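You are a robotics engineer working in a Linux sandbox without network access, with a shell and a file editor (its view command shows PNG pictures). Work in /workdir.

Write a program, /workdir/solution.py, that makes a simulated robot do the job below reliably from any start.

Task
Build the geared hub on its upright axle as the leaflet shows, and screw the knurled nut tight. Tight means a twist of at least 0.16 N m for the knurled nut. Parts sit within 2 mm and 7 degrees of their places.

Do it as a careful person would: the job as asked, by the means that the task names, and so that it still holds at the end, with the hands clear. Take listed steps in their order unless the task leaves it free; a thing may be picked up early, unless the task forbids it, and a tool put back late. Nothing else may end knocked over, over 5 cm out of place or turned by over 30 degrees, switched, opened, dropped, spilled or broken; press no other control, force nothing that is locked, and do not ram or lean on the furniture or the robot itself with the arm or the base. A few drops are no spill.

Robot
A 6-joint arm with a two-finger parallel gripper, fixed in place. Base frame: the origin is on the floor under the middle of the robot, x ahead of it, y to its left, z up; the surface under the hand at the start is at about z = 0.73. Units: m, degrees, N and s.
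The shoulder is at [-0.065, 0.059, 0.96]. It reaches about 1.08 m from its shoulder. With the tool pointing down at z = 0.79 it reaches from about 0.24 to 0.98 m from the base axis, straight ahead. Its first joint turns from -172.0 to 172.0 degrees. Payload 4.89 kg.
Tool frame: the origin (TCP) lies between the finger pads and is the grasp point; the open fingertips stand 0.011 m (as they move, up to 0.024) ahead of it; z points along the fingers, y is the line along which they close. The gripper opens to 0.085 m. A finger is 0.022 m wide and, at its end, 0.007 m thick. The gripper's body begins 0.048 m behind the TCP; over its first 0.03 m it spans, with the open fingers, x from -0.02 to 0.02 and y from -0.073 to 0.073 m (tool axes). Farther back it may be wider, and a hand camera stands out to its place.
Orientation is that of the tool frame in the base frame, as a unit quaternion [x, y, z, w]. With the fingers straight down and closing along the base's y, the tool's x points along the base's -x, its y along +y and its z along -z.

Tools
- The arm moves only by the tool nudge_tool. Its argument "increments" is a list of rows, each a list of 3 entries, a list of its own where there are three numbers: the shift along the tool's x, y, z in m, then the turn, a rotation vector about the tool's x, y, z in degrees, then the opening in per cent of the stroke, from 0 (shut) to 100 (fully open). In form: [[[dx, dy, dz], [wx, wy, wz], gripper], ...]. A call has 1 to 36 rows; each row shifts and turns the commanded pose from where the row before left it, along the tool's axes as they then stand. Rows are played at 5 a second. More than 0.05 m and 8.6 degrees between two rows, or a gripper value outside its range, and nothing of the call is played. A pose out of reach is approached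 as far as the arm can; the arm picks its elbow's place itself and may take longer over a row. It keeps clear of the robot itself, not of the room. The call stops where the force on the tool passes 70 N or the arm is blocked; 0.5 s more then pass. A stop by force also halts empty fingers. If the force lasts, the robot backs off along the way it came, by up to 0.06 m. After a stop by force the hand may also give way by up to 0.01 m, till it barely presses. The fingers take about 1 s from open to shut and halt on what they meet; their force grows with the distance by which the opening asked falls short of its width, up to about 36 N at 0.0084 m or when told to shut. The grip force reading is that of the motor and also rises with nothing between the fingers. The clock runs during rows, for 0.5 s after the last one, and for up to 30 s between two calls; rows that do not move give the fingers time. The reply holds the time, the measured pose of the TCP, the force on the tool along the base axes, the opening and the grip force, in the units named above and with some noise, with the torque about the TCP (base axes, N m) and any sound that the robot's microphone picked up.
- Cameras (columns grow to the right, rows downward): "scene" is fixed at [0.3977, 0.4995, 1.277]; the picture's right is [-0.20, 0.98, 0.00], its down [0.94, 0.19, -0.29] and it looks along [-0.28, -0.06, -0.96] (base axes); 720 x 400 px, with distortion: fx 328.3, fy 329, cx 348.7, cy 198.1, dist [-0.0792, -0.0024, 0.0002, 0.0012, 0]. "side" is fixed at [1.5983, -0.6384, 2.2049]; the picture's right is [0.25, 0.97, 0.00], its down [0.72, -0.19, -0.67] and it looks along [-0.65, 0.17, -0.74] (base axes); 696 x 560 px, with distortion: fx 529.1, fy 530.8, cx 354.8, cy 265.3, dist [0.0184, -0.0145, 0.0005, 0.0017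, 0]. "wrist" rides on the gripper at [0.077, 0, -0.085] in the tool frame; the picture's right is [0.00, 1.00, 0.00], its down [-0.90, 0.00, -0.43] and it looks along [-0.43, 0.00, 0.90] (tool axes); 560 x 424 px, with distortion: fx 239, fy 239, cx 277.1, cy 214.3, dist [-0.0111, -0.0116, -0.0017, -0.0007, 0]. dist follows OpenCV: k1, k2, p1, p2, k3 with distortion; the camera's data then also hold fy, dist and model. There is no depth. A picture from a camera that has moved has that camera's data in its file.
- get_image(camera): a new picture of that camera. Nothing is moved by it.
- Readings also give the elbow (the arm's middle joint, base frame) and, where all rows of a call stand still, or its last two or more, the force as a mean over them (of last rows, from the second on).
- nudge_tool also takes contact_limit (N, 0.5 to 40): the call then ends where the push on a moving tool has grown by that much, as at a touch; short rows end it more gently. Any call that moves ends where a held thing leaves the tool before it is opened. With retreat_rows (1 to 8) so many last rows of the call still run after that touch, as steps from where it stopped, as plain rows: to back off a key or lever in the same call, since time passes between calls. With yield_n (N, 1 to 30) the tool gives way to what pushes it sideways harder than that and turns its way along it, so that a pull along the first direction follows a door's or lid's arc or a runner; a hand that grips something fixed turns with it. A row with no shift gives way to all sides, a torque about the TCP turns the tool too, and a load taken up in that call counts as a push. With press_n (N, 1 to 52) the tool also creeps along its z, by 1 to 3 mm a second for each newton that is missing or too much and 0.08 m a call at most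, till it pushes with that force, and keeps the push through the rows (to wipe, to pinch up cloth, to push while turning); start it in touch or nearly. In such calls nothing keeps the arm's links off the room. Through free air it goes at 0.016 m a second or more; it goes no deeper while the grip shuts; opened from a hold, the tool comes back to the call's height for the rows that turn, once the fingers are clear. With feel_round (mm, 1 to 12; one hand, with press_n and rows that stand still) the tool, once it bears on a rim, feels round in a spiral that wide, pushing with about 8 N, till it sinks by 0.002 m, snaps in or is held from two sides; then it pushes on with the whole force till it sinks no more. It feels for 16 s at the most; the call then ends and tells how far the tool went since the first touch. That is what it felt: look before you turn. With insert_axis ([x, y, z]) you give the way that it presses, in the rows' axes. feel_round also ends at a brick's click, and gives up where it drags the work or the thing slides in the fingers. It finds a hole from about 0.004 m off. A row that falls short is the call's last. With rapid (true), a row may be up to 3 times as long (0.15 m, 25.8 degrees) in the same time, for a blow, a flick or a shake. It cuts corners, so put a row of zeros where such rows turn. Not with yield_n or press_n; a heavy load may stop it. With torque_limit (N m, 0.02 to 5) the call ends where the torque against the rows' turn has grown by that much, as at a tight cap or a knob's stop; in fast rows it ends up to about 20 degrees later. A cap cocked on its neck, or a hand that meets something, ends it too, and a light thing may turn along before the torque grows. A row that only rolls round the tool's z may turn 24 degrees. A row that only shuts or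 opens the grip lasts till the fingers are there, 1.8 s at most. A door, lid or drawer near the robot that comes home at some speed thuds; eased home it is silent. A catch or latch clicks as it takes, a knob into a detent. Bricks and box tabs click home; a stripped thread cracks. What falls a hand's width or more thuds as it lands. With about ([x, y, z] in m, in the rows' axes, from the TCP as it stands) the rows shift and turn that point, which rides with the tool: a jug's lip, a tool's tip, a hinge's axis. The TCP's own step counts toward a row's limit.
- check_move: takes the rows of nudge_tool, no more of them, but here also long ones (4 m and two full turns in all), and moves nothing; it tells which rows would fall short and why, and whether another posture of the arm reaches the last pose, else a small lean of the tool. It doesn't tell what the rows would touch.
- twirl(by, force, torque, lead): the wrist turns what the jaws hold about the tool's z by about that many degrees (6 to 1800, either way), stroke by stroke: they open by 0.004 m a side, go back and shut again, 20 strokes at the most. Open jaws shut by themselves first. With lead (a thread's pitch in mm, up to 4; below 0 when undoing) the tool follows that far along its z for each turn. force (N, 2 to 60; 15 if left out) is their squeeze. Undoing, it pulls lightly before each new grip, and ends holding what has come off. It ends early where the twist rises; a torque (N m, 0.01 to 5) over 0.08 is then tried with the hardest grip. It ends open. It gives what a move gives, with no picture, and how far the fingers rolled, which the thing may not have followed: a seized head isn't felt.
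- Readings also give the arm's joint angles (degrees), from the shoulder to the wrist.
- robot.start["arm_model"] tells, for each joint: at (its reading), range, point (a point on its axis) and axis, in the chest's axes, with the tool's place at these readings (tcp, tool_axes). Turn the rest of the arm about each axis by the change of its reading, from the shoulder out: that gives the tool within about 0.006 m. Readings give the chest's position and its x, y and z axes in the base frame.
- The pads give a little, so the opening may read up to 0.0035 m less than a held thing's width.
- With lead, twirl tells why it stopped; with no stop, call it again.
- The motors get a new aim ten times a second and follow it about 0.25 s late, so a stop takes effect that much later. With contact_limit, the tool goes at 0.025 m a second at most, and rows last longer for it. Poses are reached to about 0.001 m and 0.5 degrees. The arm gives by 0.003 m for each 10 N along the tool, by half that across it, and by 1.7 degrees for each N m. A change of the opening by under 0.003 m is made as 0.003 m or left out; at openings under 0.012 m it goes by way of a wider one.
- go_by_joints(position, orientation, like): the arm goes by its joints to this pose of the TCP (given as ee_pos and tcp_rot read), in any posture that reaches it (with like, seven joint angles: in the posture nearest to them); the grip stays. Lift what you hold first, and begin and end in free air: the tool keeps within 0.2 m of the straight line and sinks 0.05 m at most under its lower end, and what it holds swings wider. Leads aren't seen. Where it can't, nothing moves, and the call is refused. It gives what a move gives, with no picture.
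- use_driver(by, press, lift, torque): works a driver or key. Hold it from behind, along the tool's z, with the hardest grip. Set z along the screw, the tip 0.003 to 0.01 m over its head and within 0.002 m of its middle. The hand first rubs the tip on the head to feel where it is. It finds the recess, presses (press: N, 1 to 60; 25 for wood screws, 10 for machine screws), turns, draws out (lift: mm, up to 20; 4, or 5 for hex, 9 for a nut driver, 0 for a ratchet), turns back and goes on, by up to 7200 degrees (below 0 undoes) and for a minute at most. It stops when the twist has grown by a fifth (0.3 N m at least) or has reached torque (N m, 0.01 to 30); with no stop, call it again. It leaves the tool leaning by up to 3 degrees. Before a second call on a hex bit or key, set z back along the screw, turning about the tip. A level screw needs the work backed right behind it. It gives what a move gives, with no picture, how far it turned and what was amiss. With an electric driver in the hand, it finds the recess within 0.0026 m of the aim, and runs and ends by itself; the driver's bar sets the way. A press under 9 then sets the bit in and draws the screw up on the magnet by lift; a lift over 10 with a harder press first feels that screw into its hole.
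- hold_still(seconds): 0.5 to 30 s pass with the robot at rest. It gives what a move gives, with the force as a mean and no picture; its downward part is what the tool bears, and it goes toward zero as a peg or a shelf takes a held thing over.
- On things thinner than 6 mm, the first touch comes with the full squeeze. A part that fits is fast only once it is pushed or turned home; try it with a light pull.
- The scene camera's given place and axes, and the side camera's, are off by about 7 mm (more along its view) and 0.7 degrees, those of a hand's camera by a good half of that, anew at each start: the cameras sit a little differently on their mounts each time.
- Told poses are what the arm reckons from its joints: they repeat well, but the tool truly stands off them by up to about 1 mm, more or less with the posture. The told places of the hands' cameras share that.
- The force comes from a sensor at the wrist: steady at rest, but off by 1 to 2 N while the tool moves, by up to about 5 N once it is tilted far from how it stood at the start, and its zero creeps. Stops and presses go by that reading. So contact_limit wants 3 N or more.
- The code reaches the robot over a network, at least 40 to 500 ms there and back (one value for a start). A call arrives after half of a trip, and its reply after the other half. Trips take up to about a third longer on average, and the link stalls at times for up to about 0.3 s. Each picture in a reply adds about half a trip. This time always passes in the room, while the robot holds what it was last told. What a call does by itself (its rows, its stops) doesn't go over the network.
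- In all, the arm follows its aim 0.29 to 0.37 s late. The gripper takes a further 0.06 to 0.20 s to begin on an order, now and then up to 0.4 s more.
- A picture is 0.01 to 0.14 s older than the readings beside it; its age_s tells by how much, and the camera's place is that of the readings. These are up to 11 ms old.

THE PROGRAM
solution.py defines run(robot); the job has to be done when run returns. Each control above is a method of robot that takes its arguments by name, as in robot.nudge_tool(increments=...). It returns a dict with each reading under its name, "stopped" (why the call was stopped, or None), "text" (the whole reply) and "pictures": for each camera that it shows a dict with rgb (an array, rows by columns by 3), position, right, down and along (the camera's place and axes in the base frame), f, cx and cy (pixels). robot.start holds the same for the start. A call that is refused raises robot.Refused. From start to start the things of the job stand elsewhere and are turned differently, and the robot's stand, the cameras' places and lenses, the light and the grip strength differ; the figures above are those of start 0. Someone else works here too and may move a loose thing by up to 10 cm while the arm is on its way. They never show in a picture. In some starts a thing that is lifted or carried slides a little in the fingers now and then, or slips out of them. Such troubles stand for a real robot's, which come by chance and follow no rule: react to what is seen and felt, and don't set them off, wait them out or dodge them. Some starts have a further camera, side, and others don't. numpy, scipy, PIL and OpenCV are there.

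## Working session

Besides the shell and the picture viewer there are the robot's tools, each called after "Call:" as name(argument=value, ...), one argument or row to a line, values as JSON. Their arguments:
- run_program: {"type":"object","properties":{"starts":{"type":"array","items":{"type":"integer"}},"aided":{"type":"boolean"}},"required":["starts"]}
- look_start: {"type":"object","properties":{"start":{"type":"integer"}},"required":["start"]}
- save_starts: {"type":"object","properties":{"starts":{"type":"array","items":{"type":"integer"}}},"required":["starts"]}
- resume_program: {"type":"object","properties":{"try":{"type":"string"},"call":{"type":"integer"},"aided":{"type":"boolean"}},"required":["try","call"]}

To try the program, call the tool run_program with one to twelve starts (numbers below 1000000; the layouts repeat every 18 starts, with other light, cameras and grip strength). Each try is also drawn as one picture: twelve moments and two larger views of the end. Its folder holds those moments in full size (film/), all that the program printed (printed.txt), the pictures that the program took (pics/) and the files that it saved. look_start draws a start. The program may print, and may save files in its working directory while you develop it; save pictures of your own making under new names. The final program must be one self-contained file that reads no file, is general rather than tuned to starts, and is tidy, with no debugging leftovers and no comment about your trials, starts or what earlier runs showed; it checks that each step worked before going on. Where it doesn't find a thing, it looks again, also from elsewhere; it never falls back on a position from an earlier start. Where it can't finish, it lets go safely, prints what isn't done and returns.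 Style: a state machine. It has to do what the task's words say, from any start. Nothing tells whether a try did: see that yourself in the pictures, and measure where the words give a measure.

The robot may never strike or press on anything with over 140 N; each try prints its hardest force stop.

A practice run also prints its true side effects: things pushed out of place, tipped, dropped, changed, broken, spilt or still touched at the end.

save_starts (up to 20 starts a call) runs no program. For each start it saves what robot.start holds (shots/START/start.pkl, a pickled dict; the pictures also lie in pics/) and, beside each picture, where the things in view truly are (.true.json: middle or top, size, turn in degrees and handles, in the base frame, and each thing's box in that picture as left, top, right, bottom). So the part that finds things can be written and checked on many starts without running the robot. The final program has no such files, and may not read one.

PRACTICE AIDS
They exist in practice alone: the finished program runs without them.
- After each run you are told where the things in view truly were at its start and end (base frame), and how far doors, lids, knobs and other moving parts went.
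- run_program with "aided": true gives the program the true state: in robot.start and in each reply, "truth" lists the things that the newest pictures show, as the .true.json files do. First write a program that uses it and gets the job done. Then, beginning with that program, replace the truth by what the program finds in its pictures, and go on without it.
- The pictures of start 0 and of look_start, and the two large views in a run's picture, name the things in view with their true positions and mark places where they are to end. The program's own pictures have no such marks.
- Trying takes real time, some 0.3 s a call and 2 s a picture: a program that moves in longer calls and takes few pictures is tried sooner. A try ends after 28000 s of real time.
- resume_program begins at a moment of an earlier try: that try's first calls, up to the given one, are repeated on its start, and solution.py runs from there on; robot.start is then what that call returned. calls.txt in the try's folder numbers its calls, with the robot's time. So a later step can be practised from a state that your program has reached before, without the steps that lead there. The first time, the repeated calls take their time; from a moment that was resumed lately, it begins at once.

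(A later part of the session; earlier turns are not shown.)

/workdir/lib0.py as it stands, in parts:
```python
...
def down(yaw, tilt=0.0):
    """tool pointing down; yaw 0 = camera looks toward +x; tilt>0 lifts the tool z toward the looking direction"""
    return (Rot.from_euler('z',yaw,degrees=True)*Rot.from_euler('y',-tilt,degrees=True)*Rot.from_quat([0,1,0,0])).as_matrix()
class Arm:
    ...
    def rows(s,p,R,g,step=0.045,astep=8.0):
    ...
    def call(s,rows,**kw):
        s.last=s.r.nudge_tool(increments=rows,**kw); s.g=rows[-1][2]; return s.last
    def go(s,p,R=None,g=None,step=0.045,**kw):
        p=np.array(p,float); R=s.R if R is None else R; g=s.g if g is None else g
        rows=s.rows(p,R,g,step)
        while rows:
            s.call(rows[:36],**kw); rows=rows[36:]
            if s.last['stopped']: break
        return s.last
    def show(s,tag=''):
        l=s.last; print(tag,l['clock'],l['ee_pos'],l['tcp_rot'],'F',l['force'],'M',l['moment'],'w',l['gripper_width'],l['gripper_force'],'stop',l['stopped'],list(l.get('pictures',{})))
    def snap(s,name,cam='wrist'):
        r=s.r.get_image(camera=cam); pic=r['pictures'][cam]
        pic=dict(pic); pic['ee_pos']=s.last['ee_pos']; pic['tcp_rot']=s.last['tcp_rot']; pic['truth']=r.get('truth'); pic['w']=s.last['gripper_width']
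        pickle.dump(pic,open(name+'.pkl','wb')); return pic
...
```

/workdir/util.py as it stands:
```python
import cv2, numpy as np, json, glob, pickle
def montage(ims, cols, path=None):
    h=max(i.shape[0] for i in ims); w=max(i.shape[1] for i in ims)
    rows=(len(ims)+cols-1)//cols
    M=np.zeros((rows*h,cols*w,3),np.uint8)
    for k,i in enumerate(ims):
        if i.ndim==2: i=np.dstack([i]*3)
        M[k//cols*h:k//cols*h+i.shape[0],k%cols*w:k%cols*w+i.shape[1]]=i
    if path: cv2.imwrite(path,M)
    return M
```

Call:
run_program(
  starts=[0],
  aided=true,
)

```text
start 0: the program ran to its end; ended at 132 s after 112 calls; force stops 0; side effects: none; picture: runs/005_start0/film.png
truly, at the start (base frame, m): red bearing middle [0.075, 0.495, 0.753], turned 0.0 degrees; planet cage middle [-0.029, 0.43, 0.747], turned -112.0 degrees; planet gear middle [0.181, 0.487, 0.747], turned -161.0 degrees; planet gear middle [0.234, 0.454, 0.747], turned -157.0 degrees; planet gear middle [0.481, 0.426, 0.738], turned -26.0 degrees; planet gear middle [0.515, 0.722, 0.747], turned -18.0 degrees; cage plate middle [0.075, 0.585, 0.753], turned 0.0 degrees; gear ring middle [-0.063, 0.744, 0.754], turned 24.0 degrees; cross clutch middle [0.075, 0.68, 0.753], turned 0.0 degrees; hub shell middle [-0.139, 0.551, 0.769], turned -153.0 degrees; blue bearing middle [0.526, 0.465, 0.746], turned -57.0 degrees; dust cover middle [0.405, 0.64, 0.753], turned 0.0 degrees; axle sleeve middle [0.518, 0.506, 0.746], turned -89.0 degrees; knurled nut middle [0.398, 0.576, 0.747], turned 168.0 degrees; hub axle middle [0.205, 0.61, 0.799], turned 0.0 degrees; hub gear parts board middle [0.205, 0.59, 0.741], turned 0.0 degrees
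truly, at the end (base frame, m): red bearing middle [0.075, 0.495, 0.753], turned 0.0 degrees; planet cage middle [-0.029, 0.43, 0.747], turned -112.0 degrees; planet gear middle [0.181, 0.487, 0.747], turned -161.0 degrees; planet gear middle [0.234, 0.454, 0.747], turned -157.0 degrees; planet gear middle [0.481, 0.426, 0.738], turned -26.0 degrees; planet pin middle [0.48, 0.485, 0.754], turned 0.0 degrees; planet gear middle [0.515, 0.722, 0.747], turned -18.0 degrees; cage plate middle [0.075, 0.585, 0.753], turned 0.0 degrees; gear ring middle [-0.063, 0.744, 0.754], turned 24.0 degrees; cross clutch middle [0.075, 0.68, 0.753], turned 0.0 degrees; hub shell middle [-0.139, 0.551, 0.769], turned -153.0 degrees; blue bearing middle [0.526, 0.465, 0.746], turned -57.0 degrees; dust cover middle [0.405, 0.64, 0.753], turned 0.0 degrees; axle sleeve middle [0.518, 0.506, 0.746], turned -89.0 degrees; knurled nut middle [0.398, 0.576, 0.747], turned 168.0 degrees; hub axle middle [0.205, 0.61, 0.799], turned 0.0 degrees
 0.091] F [0.2, 0.5, -0.5] M [-0.07, 0.03, 0.01] w 0.0852 0.1 stop None []
planet cage 21.6 [-0.0284, 0.4348, 0.7911] [-0.7, 0.702, 0.092, 0.093] F [0.0, 0.7, -0.5] M [-0.08, 0.0, 0.01] w 0.0852 0.1 stop None []
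red bearing 29.0 [0.0752, 0.4998, 0.7903] [-0.701, 0.701, 0.091, 0.095] F [0.2, 0.3, -0.8] M [-0.02, -0.01, 0.0] w 0.0852 0.0 stop None []
cage plate 36.0 [0.0756, 0.5897, 0.7907] [0.702, -0.701, -0.09, -0.092] F [0.3, 0.3, -0.7] M [-0.02, 0.03, 0.02] w 0.0852 0.0 stop None []
cross clutch 43.0 [0.0748, 0.6847, 0.7903] [-0.7, 0.701, 0.094, 0.092] F [0.2, 0.1, -0.4] M [-0.01, 0.0, 0.02] w 0.0852 0.0 stop None []
planet gear 50.4 [0.1809, 0.4924, 0.7901] [0.701, -0.7, -0.092, -0.095] F [0.8, 0.1, -0.6] M [0.01, 0.11, 0.04] w 0.0852 0.0 stop None []
hub axle 63.1 [0.2044, 0.5797, 0.8998] [0.665, -0.664, -0.241, -0.243] F [0.5, 0.9, -1.7] M [0.03, 0.04, 0.04] w 0.0852 0.2 stop None []
planet gear 69.4 [0.2341, 0.4591, 0.7912] [-0.699, 0.703, 0.093, 0.092] F [0.1, -0.3, -0.6] M [0.06, 0.0, 0.01] w 0.0852 0.1 stop None []
pin 76.8 [0.3803, 0.49, 0.79] [-0.701, 0.701, 0.092, 0.093] F [0.5, 0.5, -0.6] M [-0.04, 0.05, 0.04] w 0.0852 0.0 stop None []
knurled nut 84.0 [0.3983, 0.5811, 0.7899] [-0.7, 0.702, 0.09, 0.092] F [0.1, 0.5, -0.8] M [-0.04, 0.02, 0.02] w 0.0852 0.0 stop None []
dust cover 91.2 [0.4048, 0.6447, 0.7902] [-0.7, 0.702, 0.093, 0.095] F [0.1, 1.0, -0.3] M [-0.13, 0.0, 0.0] w 0.0852 0.1 stop None []
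planet gear 98.9 [0.4812, 0.4312, 0.79] [0.702, -0.7, -0.093, -0.094] F [-0.4, -0.7, -0.9] M [0.11, -0.07, -0.01] w 0.0852 0.0 stop None []
planet gear 106.4 [0.515, 0.727, 0.7906] [-0.701, 0.702, 0.092, 0.09] F [0.4, 0.3, 0.0] M [-0.03, 0.03, 0.03] w 0.0852 0.1 stop None []
axle sleeve 113.6 [0.5179, 0.5108, 0.7902] [0.703, -0.7, -0.09, -0.092] F [-0.2, 0.7, -0.6] M [-0.06, -0.05, 0.0] w 0.0852 0.2 stop None []
blue bearing 120.9 [0.5261, 0.4689, 0.7899] [0.701, -0.701, -0.092, -0.096] F [0.8, 0.6, -0.6] M [-0.06, 0.09, 0.02] w 0.0852 0.0 stop None []
 124.9 [0.2514, 0.451, 1.0515] [-0.706, 0.708, 0.0, -0.002] F [1.1, -0.1, -1.0] M [0.03, 0.12, 0.01] w 0.0852 0.0 stop None []
 127.0 [0.2514, 0.451, 1.0515] [-0.706, 0.708, 0.0, -0.002] F [1.0, 0.0, -0.8] M [0.01, 0.11, 0.02] w 0.0512 0.1 stop None []
 129.0 [0.2514, 0.451, 1.0515] [-0.706, 0.708, 0.0, -0.002] F [1.2, 0.0, -0.9] M [0.01, 0.13, 0.01] w 0.0252 0.1 stop None []
 130.9 [0.2514, 0.451, 1.0515] [-0.706, 0.708, 0.0, -0.002] F [0.7, -0.2, -0.7] M [0.04, 0.07, 0.02] w 0.0 26.3 stop None []
```

```bash
cd /workdir; cat >> util.py <<'E'
def proj(c,P):
    P=np.asarray(P,float); sh=P.shape[:-1]; P=P.reshape(-1,3)-c['position']
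    Q=np.stack([P@c['right'],P@c['down'],P@c['along']],-1)
    K=np.array([[c['f'],0,c['cx']],[0,c['fy'],c['cy']],[0,0,1]])
    return cv2.projectPoints(Q,np.zeros(3),np.zeros(3),K,np.array(c['dist'],float))[0].reshape(*sh,2)
def crop(c,P,half,size=320,flip=True,gamma=1.0):
    u,v=proj(c,P); s=size/(2*half)
    M=np.array([[s,0,size/2-s*u],[0,s,size/2-s*v]])
    im=cv2.warpAffine(c['rgb'][...,::-1].copy(),M,(size,size),flags=cv2.INTER_CUBIC)
    if gamma!=1: im=(255*(im/255.)**gamma).astype('u1')
    return cv2.rotate(im,cv2.ROTATE_180) if flip else im
def ld(p): return pickle.load(open(p,'rb'))
E
python3 - <<'E'
from util import *
items=ld('runs/005_start0/items.pkl')
A=[];B=[]
for k,(n,c) in enumerate(items):
    if n in('hub axle',) or k in (8,12+1-1+1): pass
    half={'hub shell':85,'gear ring':70,'planet cage':70,'cage plate':60,'hub axle':120}.get(n,45)
    for L,t in ((A,'top'),(B,'obl')):
        p=ld(f'runs/005_start0/{t}{k:02d}.pkl'); im=crop(p,c,half,300,gamma=0.8); cv2.putText(im,n,(3,15),0,.5,(0,255,255),1); L.append(im)
sel=[0,1,2,3,4,5,6,9,10,11,12,14,15]
sel=[0,1,2,3,4,5]; montage([A[i] for i in sel]+[B[i] for i in sel],6,'pA.png')
sel=[6,9,10,11,14,15]; montage([A[i] for i in sel]+[B[i] for i in sel],6,'pB.png')
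ims=[cv2.rotate(ld(f'runs/005_start0/{n}.pkl')['rgb'][...,::-1].copy(),cv2.ROTATE_180) for n in('top07','obl07','obl99','grip60','grip30','grip0')]
montage([(255*(i/255.)**0.7).astype('u1') for i in ims],3,'pC.png')
E
```

```text
(no output)
```

View /workdir/pA.png

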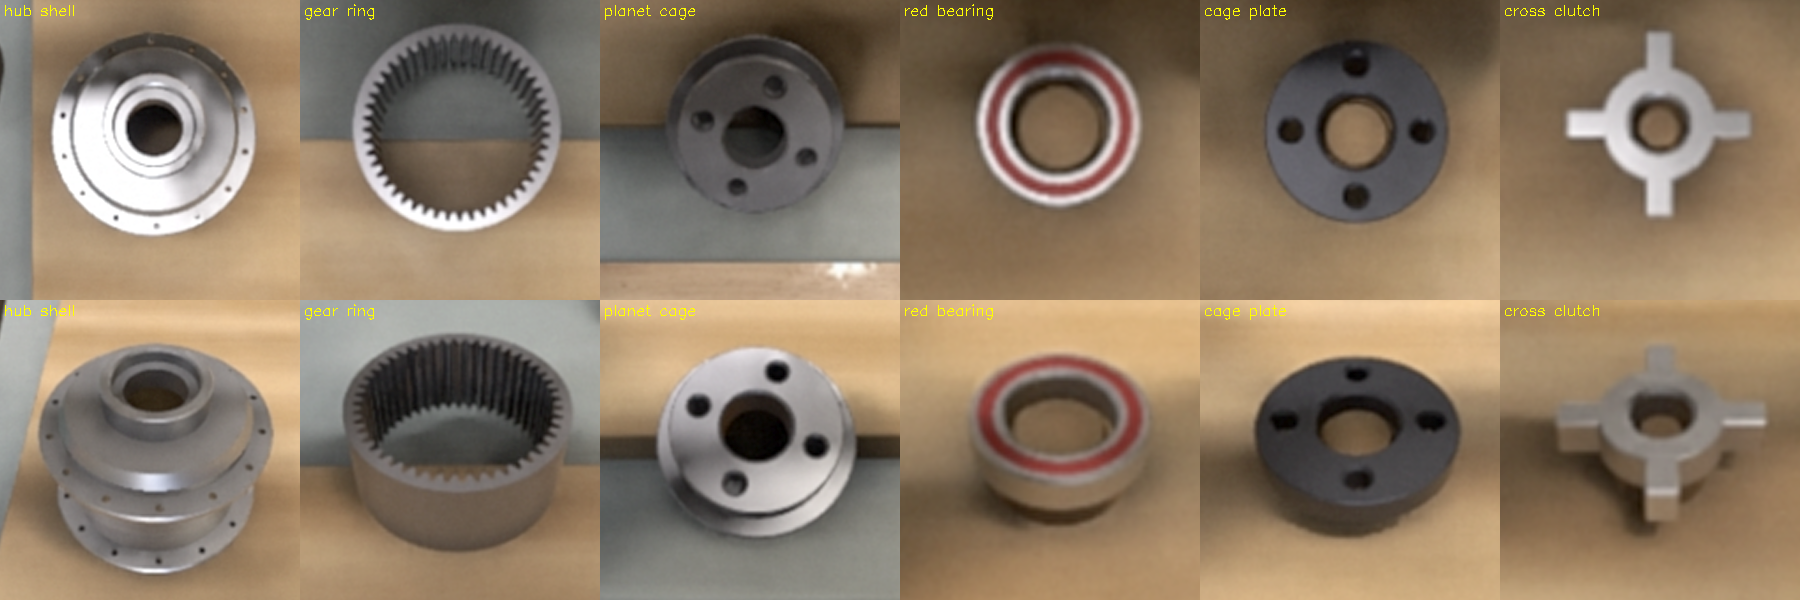

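View /workdir/pB.png

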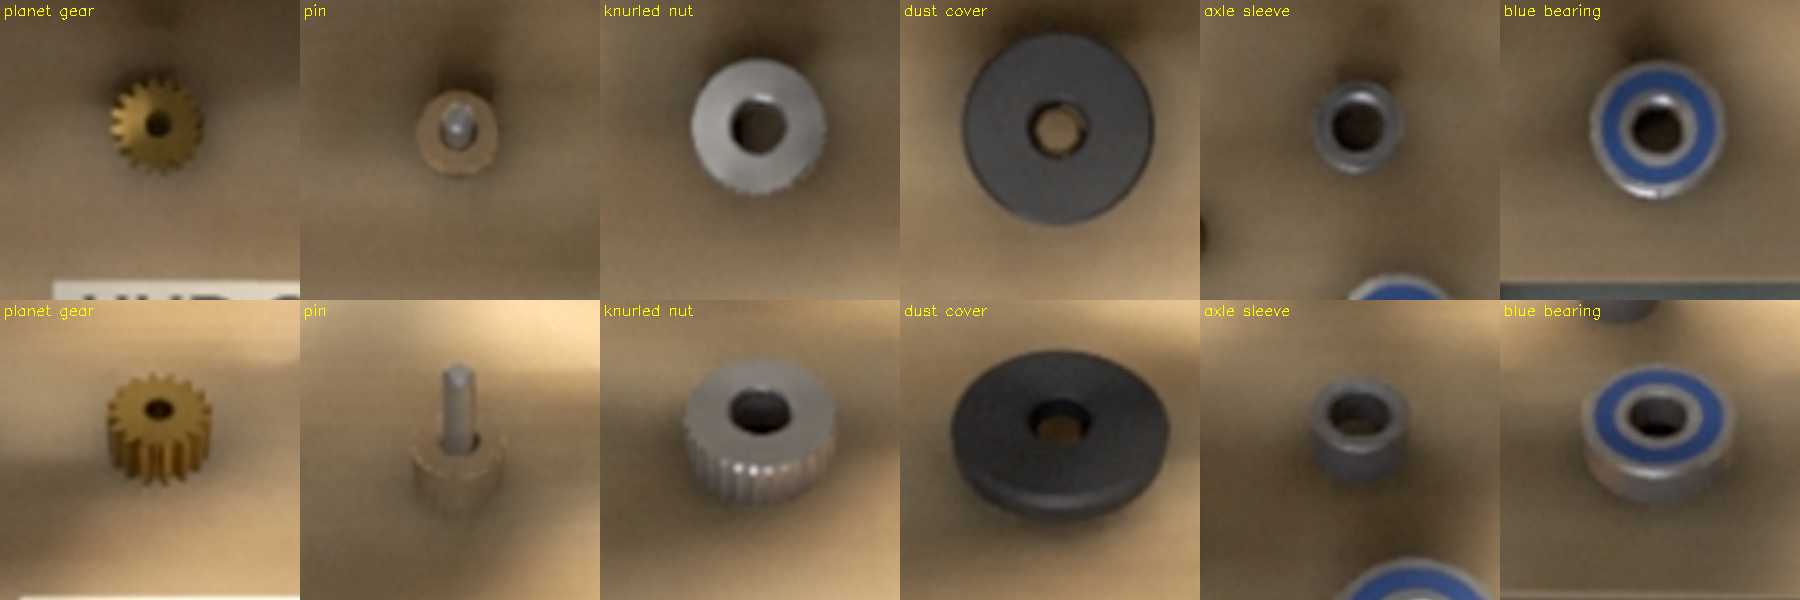

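View /workdir/pC.png

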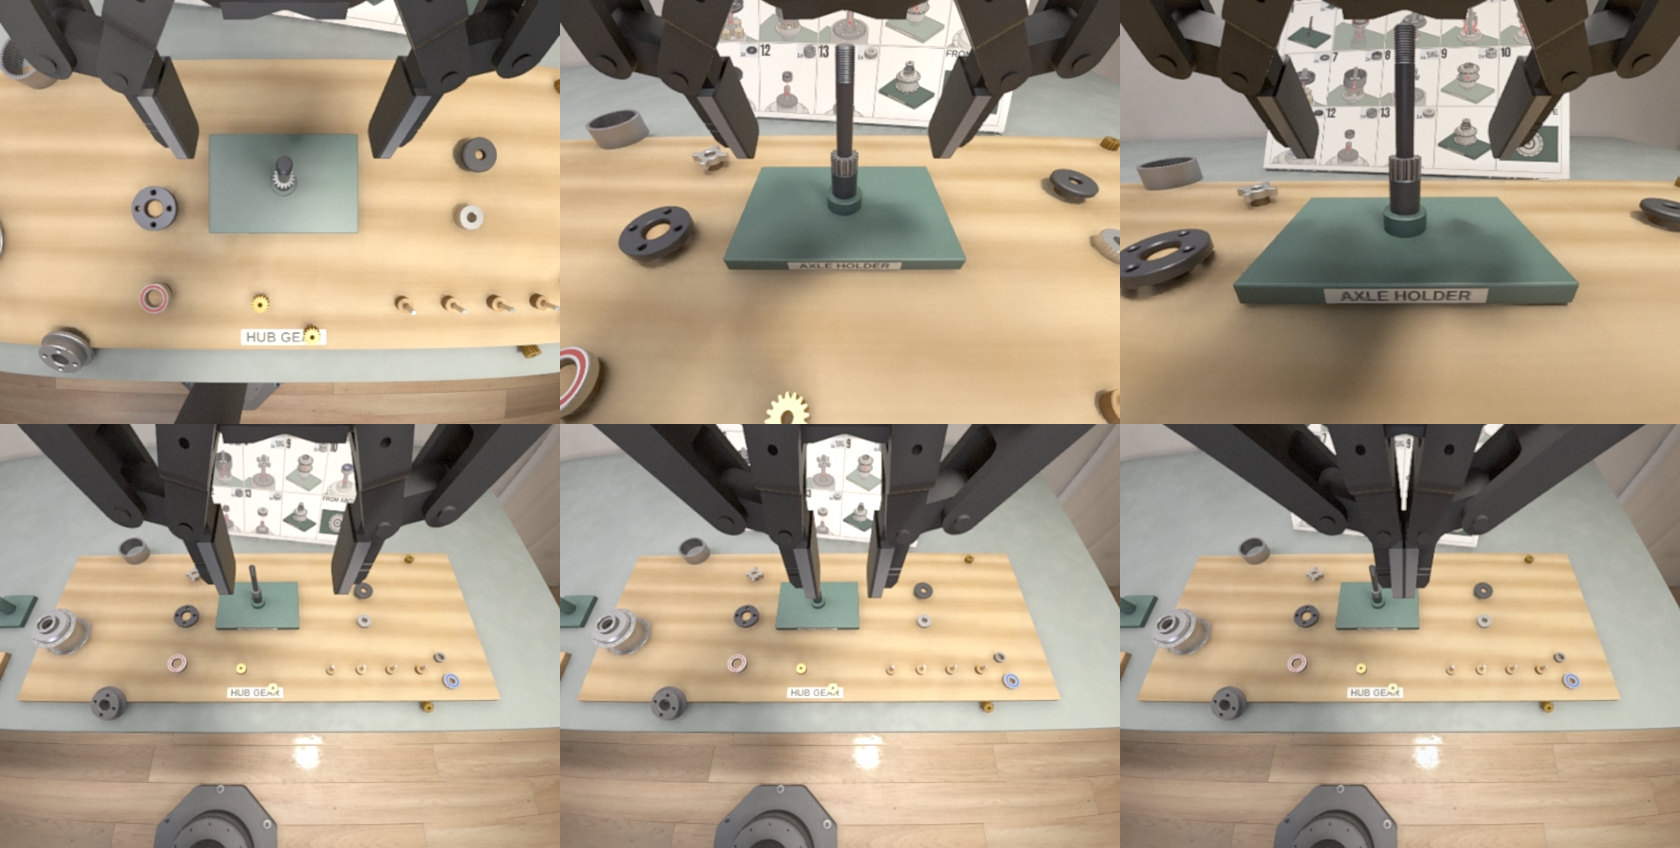

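Call:
save_starts(
  starts=[18,36,20,26],
)

```text
shots/18: start.pkl, pics/000_scene.true.json, pics/000_wrist.true.json, pics/000_side.true.json
shots/36: start.pkl, pics/000_scene.true.json, pics/000_wrist.true.json, pics/000_side.true.json
shots/20: start.pkl, pics/000_scene.true.json, pics/000_wrist.true.json, pics/000_side.true.json
shots/26: start.pkl, pics/000_scene.true.json, pics/000_wrist.true.json, pics/000_side.true.json
```

```bash
cd /workdir; python3 - <<'E'
from util import *
from scipy.spatial.transform import Rotation as Rot
np.set_printoptions(precision=4,suppress=True,linewidth=200)
for s in [0,1,2,3,9,18,36,20,26]:
    d=ld(f'shots/{s}/start.pkl'); c=d['pictures']['wrist']; R=Rot.from_quat(d['tcp_rot']).as_matrix()
    print(s,R.T@(c['position']-d['ee_pos']),R.T@c['right'],R.T@c['along'],c['f'],c['fy'],c['cx'],c['cy'],c['dist'],d['ee_pos'],list(d['pictures']))
for s in [0,18,36,2,20,8,26]:
    T={}
    for f in glob.glob(f'shots/{s}/pics/*.true.json'):
        for t in json.load(open(f))['things']: T[(t['name'],tuple(t['centre']))]=t
    print(s,[(t['name'][-6:],t['centre'][:2],t['tilt']) for t in T.values() if t['name'] in ('planet cage','knurled nut','gear ring','hub axle','blue bearing')])
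X=[]
for f in glob.glob('runs/005_start0/*0*.pkl'):
    c=ld(f)
    if 'rgb' not in c or c['rgb'].shape[0]!=424: continue
    R=Rot.from_quat(c['tcp_rot']).as_matrix()
    X.append(np.r_[R.T@(c['position']-c['ee_pos']),R.T@c['right'],R.T@c['along']])
X=np.array(X);print(X.mean(0)*1000,X.std(0)*1000)
E
```

```text
0 [ 0.0765  0.0006 -0.0842] [-0.0009  1.      0.0007] [-0.4299 -0.001   0.9029] 239.0 239.0 277.1 214.3 [-0.0111 -0.0116 -0.0017 -0.0007  0.    ] [0.1318, 0.464, 1.0399] ['scene', 'wrist', 'side']
1 [ 0.076  -0.0001 -0.0841] [ 0.0006  1.     -0.0005] [-0.4299  0.0007  0.9029] 239.0 239.0 277.1 214.3 [-0.0111 -0.0116 -0.0017 -0.0007  0.    ] [0.35, 0.4487, 0.9971] ['scene', 'wrist', 'side']
2 [ 0.0779  0.0001 -0.0841] [-0.0004  1.     -0.0005] [-0.4306  0.0002  0.9025] 239.0 239.0 277.1 214.3 [-0.0111 -0.0116 -0.0017 -0.0007  0.    ] [0.0432, 0.4518, 1.0837] ['scene', 'wrist', 'side']
3 [ 0.0763 -0.0001 -0.0841] [0.0009 1.     0.0005] [-0.431   0.      0.9024] 239.0 239.0 277.1 214.3 [-0.0111 -0.0116 -0.0017 -0.0007  0.    ] [0.4289, 0.3046, 1.0919] ['scene', 'wrist', 'side']
9 [ 0.076  -0.0001 -0.0842] [-0.0011  1.     -0.0018] [-0.4309  0.0011  0.9024] 239.0 239.0 277.1 214.3 [-0.0111 -0.0116 -0.0017 -0.0007  0.    ] [0.3624, 0.4057, 1.0393] ['scene', 'wrist', 'side']
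18 [ 0.0778  0.0005 -0.0841] [-0.0004  1.     -0.0009] [-0.4311  0.0006  0.9023] 239.0 239.0 277.1 214.3 [-0.0111 -0.0116 -0.0017 -0.0007  0.    ] [-0.0211, 0.5826, 1.0503] ['scene', 'wrist', 'side']
36 [ 0.0762  0.0002 -0.0844] [-0.0015  1.     -0.0021] [-0.4311  0.0013  0.9023] 239.0 239.0 277.1 214.3 [-0.0111 -0.0116 -0.0017 -0.0007  0.    ] [0.1681, 0.4234, 1.0218] ['scene', 'wrist', 'side']
20 [ 0.0775  0.0005 -0.0845] [0.002  1.     0.0002] [-0.431   0.0007  0.9024] 239.0 239.0 277.1 214.3 [-0.0111 -0.0116 -0.0017 -0.0007  0.    ] [-0.0262, 0.5688, 0.9957] ['scene', 'wrist', 'side']
26 [ 0.0764  0.0006 -0.0843] [0.0006 1.     0.0005] [-0.4312 -0.0002  0.9022] 239.0 239.0 277.1 214.3 [-0.0111 -0.0116 -0.0017 -0.0007  0.    ] [-0.1483, 0.475, 1.0434] ['scene', 'wrist', 'side']
0 [('t cage', [-0.029, 0.43], 25), ('r ring', [-0.063, 0.744], 0), ('earing', [0.526, 0.465], 0), ('ed nut', [0.398, 0.576], 0), ('b axle', [0.205, 0.61], 0)]
18 [('t cage', [-0.029, 0.43], 25), ('r ring', [-0.063, 0.744], 0), ('earing', [0.526, 0.465], 0), ('ed nut', [0.398, 0.576], 0), ('b axle', [0.205, 0.61], 0)]
36 [('t cage', [-0.029, 0.43], 25), ('r ring', [-0.063, 0.744], 0), ('earing', [0.526, 0.465], 0), ('ed nut', [0.398, 0.576], 0), ('b axle', [0.205, 0.61], 0)]
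2 [('t cage', [0.15, 0.588], 0), ('r ring', [-0.009, 0.655], 0), ('earing', [0.483, 0.557], 0), ('ed nut', [0.531, 0.529], 47), ('b axle', [0.205, 0.71], 0)]
20 [('t cage', [0.15, 0.588], 0), ('r ring', [-0.009, 0.655], 0), ('earing', [0.483, 0.557], 0), ('ed nut', [0.532, 0.528], 47), ('b axle', [0.205, 0.71], 0)]
8 [('t cage', [-0.218, 0.694], 0), ('r ring', [-0.084, 0.679], 0), ('earing', [0.126, 0.856], 0), ('ed nut', [0.286, 0.673], 0), ('b axle', [0.155, 0.76], 0)]
26 [('t cage', [-0.218, 0.694], 0), ('r ring', [-0.084, 0.679], 0), ('earing', [0.126, 0.856], 0), ('ed nut', [0.286, 0.673], 0)]
[  76.4273   -0.5358  -84.3008   -0.8121 1000.0068    0.0789 -430.4166   -0.4225  902.63  ] [0.2183 0.2    0.268  0.7504 0.0064 0.903  1.101  0.8803 0.5081]
```

```bash
cd /workdir; cat lib0.py > solution.py; cat >> solution.py <<'E'
def run(robot):
    a=Arm(robot)
    ax=np.array([0.255,0.66,0.857])
    a.go([0.255,0.56,0.90],down(90)); a.show('arrive')
    Z=[[0,0,0],[0,0,0],100.]
    for i in range(3): a.call([Z]); a.show('zero')
    a.last=robot.hold_still(seconds=1); a.show('hold'); print(a.last['text'])
    for i in range(4): a.call([[[0.0002,0,0],[0,0,0],100.]]); a.show('x+.2')
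    for i in range(3): a.call([[[0,0.0005,0],[0,0,0],100.]]); a.show('y+.5')
    for i in range(2): a.call([[[0,0,0.0005],[0,0,0],100.]]); a.show('z+.5')
    for i in range(2): a.call([[[0,0,0],[0,0,0.3],100.]]); a.show('rz+.3')
    for i in range(2): a.call([[[0,0,0],[0.3,0,0],100.]]); a.show('rx+.3')
    for g in (100,80,60,45,30,18,6):
        a.go([0.10,0.70,0.775],down(90),g=g); a.call([[[0,0,0],[0,0,0],g]]*3); a.show('above')
        a.call([[[0,0,0.001],[0,0,0],g]]*28,contact_limit=3); a.show('touch'); 
        if g==100: print(a.last['text'])
        a.call([[[0,0,0],[0,0,0],g]]*2); a.show('still')
        a.call([[[0,0,0.001],[0,0,0],g]]+[[[0,0,0],[0,0,0],g]]*2); a.show('+1')
    a.go([0.10,0.70,0.90],down(90),g=100)
    k=0
    for yaw,tilt,d,h in ((90,-25,0.0,0.89),(0,-25,0,0.89),(180,-25,0,0.89),(180,10,0.0,0.89),(0,10,0,0.89),(90,10,0,0.89),(90,0,0,0.89),(90,0,0,0.86),(90,20,0,0.84),(90,40,0,0.82)):
        a.go([ax[0],ax[1],h],down(yaw,tilt)); a.call([Z]); a.show('view'); a.snap('cal%d'%k); k+=1
    a.go([ax[0],ax[1]-0.04,0.9],down(90,40))
E
```

```text
(no output)
```

Call:
run_program(
  starts=[7],
  aided=true,
)

```text
start 7: the program ran to its end; ended at 134 s after 85 calls; force stops 0; side effects: none; picture: runs/007_start7/film.png
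truly, at the start (base frame, m): red bearing middle [0.125, 0.545, 0.753], turned 0.0 degrees; planet cage middle [0.032, 0.581, 0.749], turned 136.0 degrees; planet gear middle [0.342, 0.503, 0.747], turned -17.0 degrees; planet gear middle [0.371, 0.774, 0.747], turned 17.0 degrees; planet gear middle [0.396, 0.731, 0.747], turned 127.0 degrees; planet gear middle [0.583, 0.554, 0.747], turned -68.0 degrees; cage plate middle [0.125, 0.635, 0.753], turned 0.0 degrees; gear ring middle [0.27, 0.511, 0.754], turned -151.0 degrees; cross clutch middle [0.125, 0.73, 0.753], turned 0.0 degrees; hub shell middle [-0.084, 0.645, 0.769], turned 146.0 degrees; blue bearing middle [0.432, 0.622, 0.746], turned -87.0 degrees; dust cover middle [0.455, 0.69, 0.753], turned 0.0 degrees; axle sleeve middle [0.61, 0.712, 0.746], turned -69.0 degrees; knurled nut middle [0.459, 0.495, 0.747], turned -6.0 degrees; hub axle middle [0.255, 0.66, 0.799], turned 0.0 degrees; hub gear parts board middle [0.255, 0.64, 0.741], turned 0.0 degrees
truly, at the end (base frame, m): red bearing middle [0.125, 0.545, 0.753], turned 0.0 degrees; planet cage middle [0.032, 0.581, 0.749], turned 136.0 degrees; planet gear middle [0.371, 0.774, 0.747], turned 17.0 degrees; planet gear middle [0.396, 0.731, 0.747], turned 127.0 degrees; cage plate middle [0.125, 0.635, 0.753], turned 0.0 degrees; gear ring middle [0.27, 0.511, 0.754], turned -151.0 degrees; cross clutch middle [0.125, 0.73, 0.753], turned 0.0 degrees; hub shell middle [-0.084, 0.645, 0.769], turned 146.0 degrees; blue bearing middle [0.432, 0.622, 0.746], turned -87.0 degrees; dust cover middle [0.455, 0.69, 0.753], turned 0.0 degrees; axle sleeve middle [0.61, 0.712, 0.746], turned -69.0 degrees; knurled nut middle [0.459, 0.495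, 0.747], turned -6.0 degrees; hub axle middle [0.255, 0.66, 0.799], turned 0.0 degrees; hub gear parts board middle [0.255, 0.64, 0.741], turned 0.0 degrees; hub gear leaflet middle [0.166, 0.941, 0.863], turned -2.0 degrees; tensioner parts board middle [0.255, 0.725, 0.547], turned 0.0 degrees
-0.707, 0.707, 0.001, -0.002] F [-0.3, 0.2, 0.0] M [0.02, -0.05, 0.02] w 0.0148 0.0 stop stopped in row 11: the force on the tool changed by as much as was asked; the commanded pose now lies on the row's line, as far along as the tool got []
still 81.8 [0.1004, 0.6996, 0.7661] [-0.707, 0.707, 0.001, -0.002] F [-0.3, 0.0, -0.2] M [0.01, -0.04, 0.01] w 0.0148 0.1 stop None []
+1 83.3 [0.1004, 0.6996, 0.7661] [-0.707, 0.707, 0.0, -0.002] F [-0.4, -0.5, 2.2] M [0.03, -0.07, 0.01] w 0.0148 0.0 stop None []
above 86.5 [0.1, 0.7005, 0.7742] [-0.707, 0.707, 0.0, -0.002] F [-0.4, 0.2, -0.5] M [-0.02, -0.06, -0.01] w 0.0061 0.1 stop None []
touch 89.4 [0.1001, 0.7006, 0.7661] [-0.707, 0.707, 0.0, -0.002] F [-0.4, -0.2, 0.4] M [0.06, -0.07, 0.02] w 0.0061 0.0 stop stopped in row 11: the force on the tool changed by as much as was asked; the commanded pose now lies on the row's line, as far along as the tool got []
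still 90.7 [0.1001, 0.7006, 0.7661] [-0.707, 0.707, 0.0, -0.002] F [-0.4, -0.5, 0.6] M [0.07, -0.07, 0.02] w 0.0061 0.0 stop None []
+1 92.2 [0.1001, 0.7006, 0.766] [-0.707, 0.707, 0.001, -0.001] F [-0.5, -0.8, 3.1] M [0.06, -0.1, 0.01] w 0.0061 0.0 stop None []
view 96.6 [0.2552, 0.6605, 0.8905] [-0.69, 0.691, -0.155, -0.154] F [-1.6, 0.3, 0.3] M [-0.06, -0.2, 0.07] w 0.0851 0.1 stop None []
view 101.4 [0.255, 0.6598, 0.89] [-0.001, 0.976, 0.0, -0.219] F [-0.5, 0.4, 1.3] M [-0.04, -0.15, -0.01] w 0.0851 0.0 stop None []
view 108.4 [0.2549, 0.6598, 0.89] [0.976, -0.002, 0.216, 0.0] F [0.5, -0.9, -1.2] M [0.08, 0.0, 0.1] w 0.0851 0.1 stop None []
view 111.7 [0.2546, 0.6598, 0.8901] [0.996, 0.001, -0.085, 0.001] F [-0.1, -0.2, 0.2] M [0.03, -0.01, -0.02] w 0.0851 0.1 stop None []
view 115.6 [0.2532, 0.6606, 0.89] [0.873, 0.48, -0.073, 0.046] F [-1.1, -0.2, 0.7] M [0.04, -0.16, 0.01] w 0.0851 0.0 stop None []
view 121.7 [0.2545, 0.6607, 0.8897] [0.706, -0.703, -0.062, -0.06] F [0.6, -0.1, -0.8] M [0.03, 0.09, 0.03] w 0.0851 0.0 stop None []
view 124.5 [0.2554, 0.6598, 0.8901] [0.708, -0.706, 0.002, -0.004] F [-0.4, -0.1, 0.3] M [0.01, -0.05, 0.02] w 0.0851 0.1 stop None []
view 127.0 [0.2549, 0.6594, 0.86] [-0.707, 0.708, 0.001, -0.003] F [-0.7, -0.2, 0.5] M [0.02, -0.09, 0.02] w 0.0851 0.1 stop None []
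view 129.9 [0.255, 0.6603, 0.8396] [-0.696, 0.697, 0.124, 0.123] F [0.6, 0.2, 0.3] M [-0.03, 0.08, 0.06] w 0.0851 0.2 stop None []
view 132.8 [0.2549, 0.6602, 0.82] [-0.665, 0.665, 0.239, 0.243] F [0.9, 0.0, -0.3] M [0.07, 0.12, 0.14] w 0.0851 0.1 stop None []
```

```bash
cd /workdir; cat runs/006_start7/printed.txt | cut -c1-170
```

```text
cat: runs/006_start7/printed.txt: No such file or directory
```

```bash
cd /workdir; head -72 runs/007_start7/printed.txt | cut -c1-128
```

```text
arrive 3.2 [0.2547, 0.5606, 0.9001] [0.708, -0.706, 0.001, -0.001] F [0.0, -0.2, 0.2] M [0.03, 0.0, 0.01] w 0.0851 0.0 stop None
zero 4.3 [0.2546, 0.5605, 0.9] [0.707, -0.707, 0.001, -0.001] F [0.1, -0.2, 0.3] M [0.03, 0.0, 0.02] w 0.0851 0.0 stop None []
zero 5.4 [0.2546, 0.5605, 0.9] [0.707, -0.707, 0.001, -0.001] F [0.1, -0.2, 0.4] M [0.03, 0.01, 0.02] w 0.0851 0.0 stop None []
zero 6.5 [0.2546, 0.5605, 0.9] [0.707, -0.707, 0.001, -0.001] F [-0.2, -0.1, 0.5] M [0.01, -0.02, 0.01] w 0.0851 0.1 stop None [
hold 8.3 [0.2546, 0.5605, 0.9] [0.707, -0.707, 0.001, -0.001] F [0.0, 0.0, 0.3] M [0.01, -0.01, 0.01] w 0.0851 0.0 stop None []
clock: 8.3
ee_pos: [0.2546, 0.5605, 0.9]
tcp_rot: [0.707, -0.707, 0.001, -0.001]
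force: [0.0, 0.0, 0.3]
mean force: [-0.05, -0.11, 0.3]
moment: [0.01, -0.01, 0.01]
gripper_width: 0.0851
gripper_force: 0.0
joint angles: [57.8, 20.7, 0.0, 102.7, 123.4, 90.1, -32.2]
elbow: [0.134, 0.131, 1.358]
chest position: [-0.0001, -0.0002, 0.9599]
chest axes: [[1.0, 0.0, 0.0], [0.0, 1.0, 0.0], [0.0, 0.0, 1.0]]
x+.2 9.3 [0.2546, 0.5605, 0.9] [0.707, -0.707, 0.001, -0.001] F [0.2, -0.3, 0.4] M [0.03, 0.02, 0.01] w 0.0851 0.0 stop None []
x+.2 10.4 [0.2551, 0.5594, 0.9] [0.707, -0.707, 0.001, -0.001] F [0.1, -0.2, 0.0] M [0.04, 0.01, 0.01] w 0.0851 0.1 stop None []
x+.2 11.5 [0.2551, 0.5594, 0.9] [0.707, -0.707, 0.001, -0.001] F [-0.1, -0.2, 0.2] M [0.04, -0.01, 0.01] w 0.0851 0.0 stop None 
x+.2 12.7 [0.2551, 0.5593, 0.9] [0.707, -0.707, 0.001, -0.001] F [-0.2, -0.3, 0.2] M [0.05, -0.04, 0.01] w 0.0851 0.0 stop None 
y+.5 13.8 [0.2551, 0.5593, 0.9] [0.707, -0.707, 0.001, -0.001] F [0.1, -0.1, 0.1] M [0.02, 0.01, 0.01] w 0.0851 0.1 stop None []
y+.5 14.9 [0.254, 0.559, 0.8999] [0.707, -0.707, 0.001, -0.001] F [0.0, -0.5, -0.2] M [0.07, -0.01, 0.01] w 0.0851 0.0 stop None
y+.5 15.9 [0.2541, 0.559, 0.8999] [0.707, -0.707, 0.001, -0.001] F [0.2, -0.5, -0.1] M [0.06, 0.02, 0.01] w 0.0851 0.1 stop None
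z+.5 17.0 [0.2541, 0.559, 0.8999] [0.707, -0.707, 0.001, -0.001] F [0.1, -0.3, -0.2] M [0.04, 0.01, 0.01] w 0.0851 0.1 stop None
z+.5 18.1 [0.2532, 0.5593, 0.8993] [0.707, -0.707, 0.001, -0.001] F [0.6, -0.3, 0.0] M [0.04, 0.1, 0.01] w 0.0851 0.1 stop None 
rz+.3 19.2 [0.2533, 0.5593, 0.8994] [0.707, -0.707, 0.001, -0.001] F [0.5, -0.4, -0.1] M [0.06, 0.07, 0.01] w 0.0851 0.0 stop No
rz+.3 20.3 [0.2533, 0.5593, 0.8995] [-0.704, 0.71, -0.001, 0.001] F [0.3, -0.3, 0.2] M [0.05, 0.05, 0.01] w 0.0851 0.0 stop None
rx+.3 21.4 [0.2533, 0.5593, 0.8995] [-0.704, 0.71, -0.001, 0.001] F [0.4, -0.4, 0.3] M [0.05, 0.06, 0.02] w 0.0851 0.1 stop None
rx+.3 22.5 [0.2532, 0.5592, 0.8994] [-0.704, 0.71, -0.003, 0.005] F [0.2, -0.3, 0.1] M [0.04, 0.03, 0.01] w 0.0851 0.0 stop None
above 28.0 [0.101, 0.7, 0.7742] [-0.706, 0.708, -0.001, -0.001] F [-0.8, -0.6, 0.5] M [0.08, -0.12, -0.01] w 0.0851 0.0 stop Non
touch 33.5 [0.1002, 0.6994, 0.7527] [-0.706, 0.708, -0.001, -0.001] F [0.2, -0.8, 1.0] M [0.13, 0.01, 0.02] w 0.0851 0.4 stop st
clock: 33.5
ee_pos: [0.1002, 0.6994, 0.7527]
tcp_rot: [-0.706, 0.708, -0.001, -0.001]
force: [0.2, -0.8, 1.0]
moment: [0.13, 0.01, 0.02]
gripper_width: 0.0851
gripper_force: 0.4
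joint angles: [75.7, 45.0, 0.0, 87.7, 132.5, 90.0, -14.2]
elbow: [0.1271, 0.2931, 1.2609]
joints allow a turn about the tool's z of: [190.0, -160.0]
chest position: [-0.0001, -0.0002, 0.9599]
chest axes: [[1.0, 0.0, 0.0], [0.0, 1.0, 0.0], [0.0, 0.0, 1.0]]
stopped in row 24: the force on the tool changed by as much as was asked; the commanded pose now lies on the row's line, as far 
still 34.8 [0.1002, 0.6994, 0.7527] [-0.706, 0.708, -0.001, -0.001] F [0.2, -0.9, 1.0] M [0.12, 0.0, 0.01] w 0.0851 0.0 stop Non
+1 36.2 [0.1002, 0.6994, 0.7526] [-0.707, 0.707, 0.0, -0.001] F [0.3, -0.7, 2.9] M [0.12, 0.03, 0.04] w 0.0851 0.2 stop None []
above 39.5 [0.0996, 0.7004, 0.774] [-0.707, 0.707, 0.0, -0.001] F [-0.1, -0.3, -0.4] M [0.03, -0.01, -0.01] w 0.068 0.2 stop Non
touch 43.7 [0.1004, 0.7008, 0.7589] [-0.707, 0.707, 0.0, -0.001] F [0.1, 0.4, 0.3] M [-0.02, 0.0, 0.02] w 0.068 0.1 stop stopped
still 45.0 [0.1003, 0.7007, 0.7589] [-0.707, 0.707, 0.0, -0.001] F [-0.4, 0.1, 0.0] M [-0.02, -0.05, 0.03] w 0.068 0.0 stop None
+1 46.5 [0.1004, 0.7007, 0.7589] [0.707, -0.707, -0.001, 0.001] F [-0.3, -0.4, 2.7] M [0.01, -0.02, 0.0] w 0.068 0.4 stop None [
above 49.8 [0.0998, 0.6996, 0.7732] [-0.707, 0.708, 0.0, 0.0] F [-0.1, -0.4, -0.1] M [0.06, -0.01, -0.01] w 0.0513 0.2 stop None
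touch 53.4 [0.0998, 0.6998, 0.7626] [-0.707, 0.708, 0.0, 0.0] F [0.0, 0.0, 0.4] M [0.02, 0.01, 0.01] w 0.0517 0.1 stop stopped i
still 54.7 [0.0998, 0.6997, 0.7626] [-0.707, 0.708, 0.0, 0.0] F [-0.4, 0.0, 0.3] M [0.0, -0.06, 0.01] w 0.0513 0.1 stop None []
+1 56.2 [0.0998, 0.6997, 0.7626] [0.707, -0.707, 0.0, 0.0] F [0.0, -0.4, 2.6] M [0.0, 0.01, 0.01] w 0.0517 0.0 stop None []
above 59.5 [0.0995, 0.6994, 0.7742] [-0.707, 0.707, -0.001, 0.002] F [-0.4, 0.4, -0.4] M [-0.05, -0.06, 0.0] w 0.0388 0.1 stop N
touch 62.6 [0.1005, 0.6999, 0.7646] [-0.706, 0.708, -0.001, 0.002] F [0.5, -0.1, 0.5] M [0.04, 0.07, 0.02] w 0.0388 0.1 stop sto
still 63.9 [0.1005, 0.6998, 0.7646] [-0.707, 0.707, -0.001, 0.002] F [0.7, -0.3, 0.1] M [0.05, 0.1, 0.01] w 0.0388 0.0 stop None
+1 65.4 [0.1006, 0.6999, 0.7645] [-0.707, 0.707, -0.001, 0.002] F [0.8, -0.3, 3.1] M [0.0, 0.12, 0.03] w 0.0388 0.1 stop None []
above 68.6 [0.099, 0.7003, 0.7738] [-0.707, 0.707, -0.001, 0.002] F [-0.2, -0.5, -0.5] M [0.07, -0.03, -0.01] w 0.0258 0.0 stop 
touch 71.5 [0.099, 0.7001, 0.7657] [-0.707, 0.707, -0.001, 0.002] F [-0.3, 0.1, 0.3] M [0.0, -0.03, 0.0] w 0.0258 0.1 stop stopp
still 72.8 [0.099, 0.7001, 0.7657] [-0.707, 0.707, -0.001, 0.002] F [-0.3, -0.2, 0.0] M [0.02, -0.03, 0.01] w 0.0258 0.1 stop No
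+1 74.3 [0.099, 0.7001, 0.7657] [-0.707, 0.707, -0.001, 0.002] F [-0.1, -0.2, 2.8] M [-0.03, 0.01, 0.02] w 0.0258 0.5 stop None 
above 77.6 [0.1004, 0.6997, 0.7739] [-0.707, 0.707, 0.001, -0.002] F [0.1, 0.0, -0.3] M [0.0, 0.01, -0.01] w 0.0148 0.1 stop Non
touch 80.5 [0.1004, 0.6996, 0.7661] [-0.707, 0.707, 0.001, -0.002] F [-0.3, 0.2, 0.0] M [0.02, -0.05, 0.02] w 0.0148 0.0 stop st
still 81.8 [0.1004, 0.6996, 0.7661] [-0.707, 0.707, 0.001, -0.002] F [-0.3, 0.0, -0.2] M [0.01, -0.04, 0.01] w 0.0148 0.1 stop N
+1 83.3 [0.1004, 0.6996, 0.7661] [-0.707, 0.707, 0.0, -0.002] F [-0.4, -0.5, 2.2] M [0.03, -0.07, 0.01] w 0.0148 0.0 stop None [
above 86.5 [0.1, 0.7005, 0.7742] [-0.707, 0.707, 0.0, -0.002] F [-0.4, 0.2, -0.5] M [-0.02, -0.06, -0.01] w 0.0061 0.1 stop None
touch 89.4 [0.1001, 0.7006, 0.7661] [-0.707, 0.707, 0.0, -0.002] F [-0.4, -0.2, 0.4] M [0.06, -0.07, 0.02] w 0.0061 0.0 stop sto
still 90.7 [0.1001, 0.7006, 0.7661] [-0.707, 0.707, 0.0, -0.002] F [-0.4, -0.5, 0.6] M [0.07, -0.07, 0.02] w 0.0061 0.0 stop Non
+1 92.2 [0.1001, 0.7006, 0.766] [-0.707, 0.707, 0.001, -0.001] F [-0.5, -0.8, 3.1] M [0.06, -0.1, 0.01] w 0.0061 0.0 stop None [
view 96.6 [0.2552, 0.6605, 0.8905] [-0.69, 0.691, -0.155, -0.154] F [-1.6, 0.3, 0.3] M [-0.06, -0.2, 0.07] w 0.0851 0.1 stop Non
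```

```bash
cd /workdir; cat lib0.py > solution.py; cat >> solution.py <<'E'
def run(robot):
    a=Arm(robot)
    cp,cR=a.p,a.R
    L=[]
    def call(rows,tag,**kw):
        nonlocal cp,cR
        for d,w,g in rows:
            cp=cp+cR@np.array(d); cR=cR@Rot.from_rotvec(np.radians(w)).as_matrix()
        a.call(rows,**kw); L.append((tag,cp.copy(),cR.copy(),a.p,a.R,a.last['joint angles'],a.last['force']))
    call(a.rows(np.array([0.255,0.56,0.95]),down(90),100.),'go')
    for i in range(20): call([[[0.0001,0,0],[0,0,0],100.]],'x.1')
    for i in range(20): call([[[0,0,0.0003],[0,0,0],100.]],'z.3')
    for i in range(15): call([[[0,0,0.001],[0,0,0],100.]],'z1')
    for i in range(10): call([[[0,0,0.003],[0,0,0],100.]],'z3')
    for i in range(10): call([[[0,0,0.001*(-1)**i],[0,0,0],100.]]*5,'z5pm')
    for i in range(10): call([[[0,0,0.0005],[0,0,0],100.]]*4,'z2c',contact_limit=3)
    for i in range(10): call([[[0,0.001*(-1)**i,0],[0,0,0],100.]],'y1pm')
    for i in range(10): call([[[0,0,0],[0,0,2],100.]],'rz2')
    pickle.dump(L,open('L.pkl','wb'))
E
```

```text
(no output)
```

Call:
run_program(
  starts=[7],
)

```text
start 7: the program ran to its end; ended at 132 s after 106 calls; force stops 0; side effects: none; picture: runs/008_start7/film.png
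truly, at the start (base frame, m): red bearing middle [0.125, 0.545, 0.753], turned 0.0 degrees; planet cage middle [0.032, 0.581, 0.749], turned 136.0 degrees; planet gear middle [0.342, 0.503, 0.747], turned -17.0 degrees; planet gear middle [0.371, 0.774, 0.747], turned 17.0 degrees; planet gear middle [0.396, 0.731, 0.747], turned 127.0 degrees; planet gear middle [0.583, 0.554, 0.747], turned -68.0 degrees; cage plate middle [0.125, 0.635, 0.753], turned 0.0 degrees; gear ring middle [0.27, 0.511, 0.754], turned -151.0 degrees; cross clutch middle [0.125, 0.73, 0.753], turned 0.0 degrees; hub shell middle [-0.084, 0.645, 0.769], turned 146.0 degrees; blue bearing middle [0.432, 0.622, 0.746], turned -87.0 degrees; dust cover middle [0.455, 0.69, 0.753], turned 0.0 degrees; axle sleeve middle [0.61, 0.712, 0.746], turned -69.0 degrees; knurled nut middle [0.459, 0.495, 0.747], turned -6.0 degrees; hub axle middle [0.255, 0.66, 0.799], turned 0.0 degrees; hub gear parts board middle [0.255, 0.64, 0.741], turned 0.0 degrees
truly, at the end (base frame, m): red bearing middle [0.125, 0.545, 0.753], turned 0.0 degrees; planet cage middle [0.032, 0.581, 0.749], turned 136.0 degrees; planet pin middle [0.38, 0.535, 0.754], turned 0.0 degrees; planet gear middle [0.342, 0.503, 0.747], turned -17.0 degrees; planet pin middle [0.43, 0.535, 0.754], turned 0.0 degrees; planet gear middle [0.371, 0.774, 0.747], turned 17.0 degrees; planet pin middle [0.48, 0.535, 0.754], turned 0.0 degrees; planet gear middle [0.396, 0.731, 0.747], turned 127.0 degrees; planet pin middle [0.53, 0.535, 0.754], turned 0.0 degrees; planet gear middle [0.583, 0.554, 0.747], turned -68.0 degrees; cage plate middle [0.125, 0.635, 0.753], turned 0.0 degrees; gear ring middle [0.27, 0.511, 0.754], turned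 -151.0 degrees; cross clutch middle [0.125, 0.73, 0.753], turned 0.0 degrees; hub shell middle [-0.084, 0.645, 0.769], turned 146.0 degrees; blue bearing middle [0.432, 0.622, 0.746], turned -87.0 degrees; dust cover middle [0.455, 0.69, 0.753], turned 0.0 degrees
```

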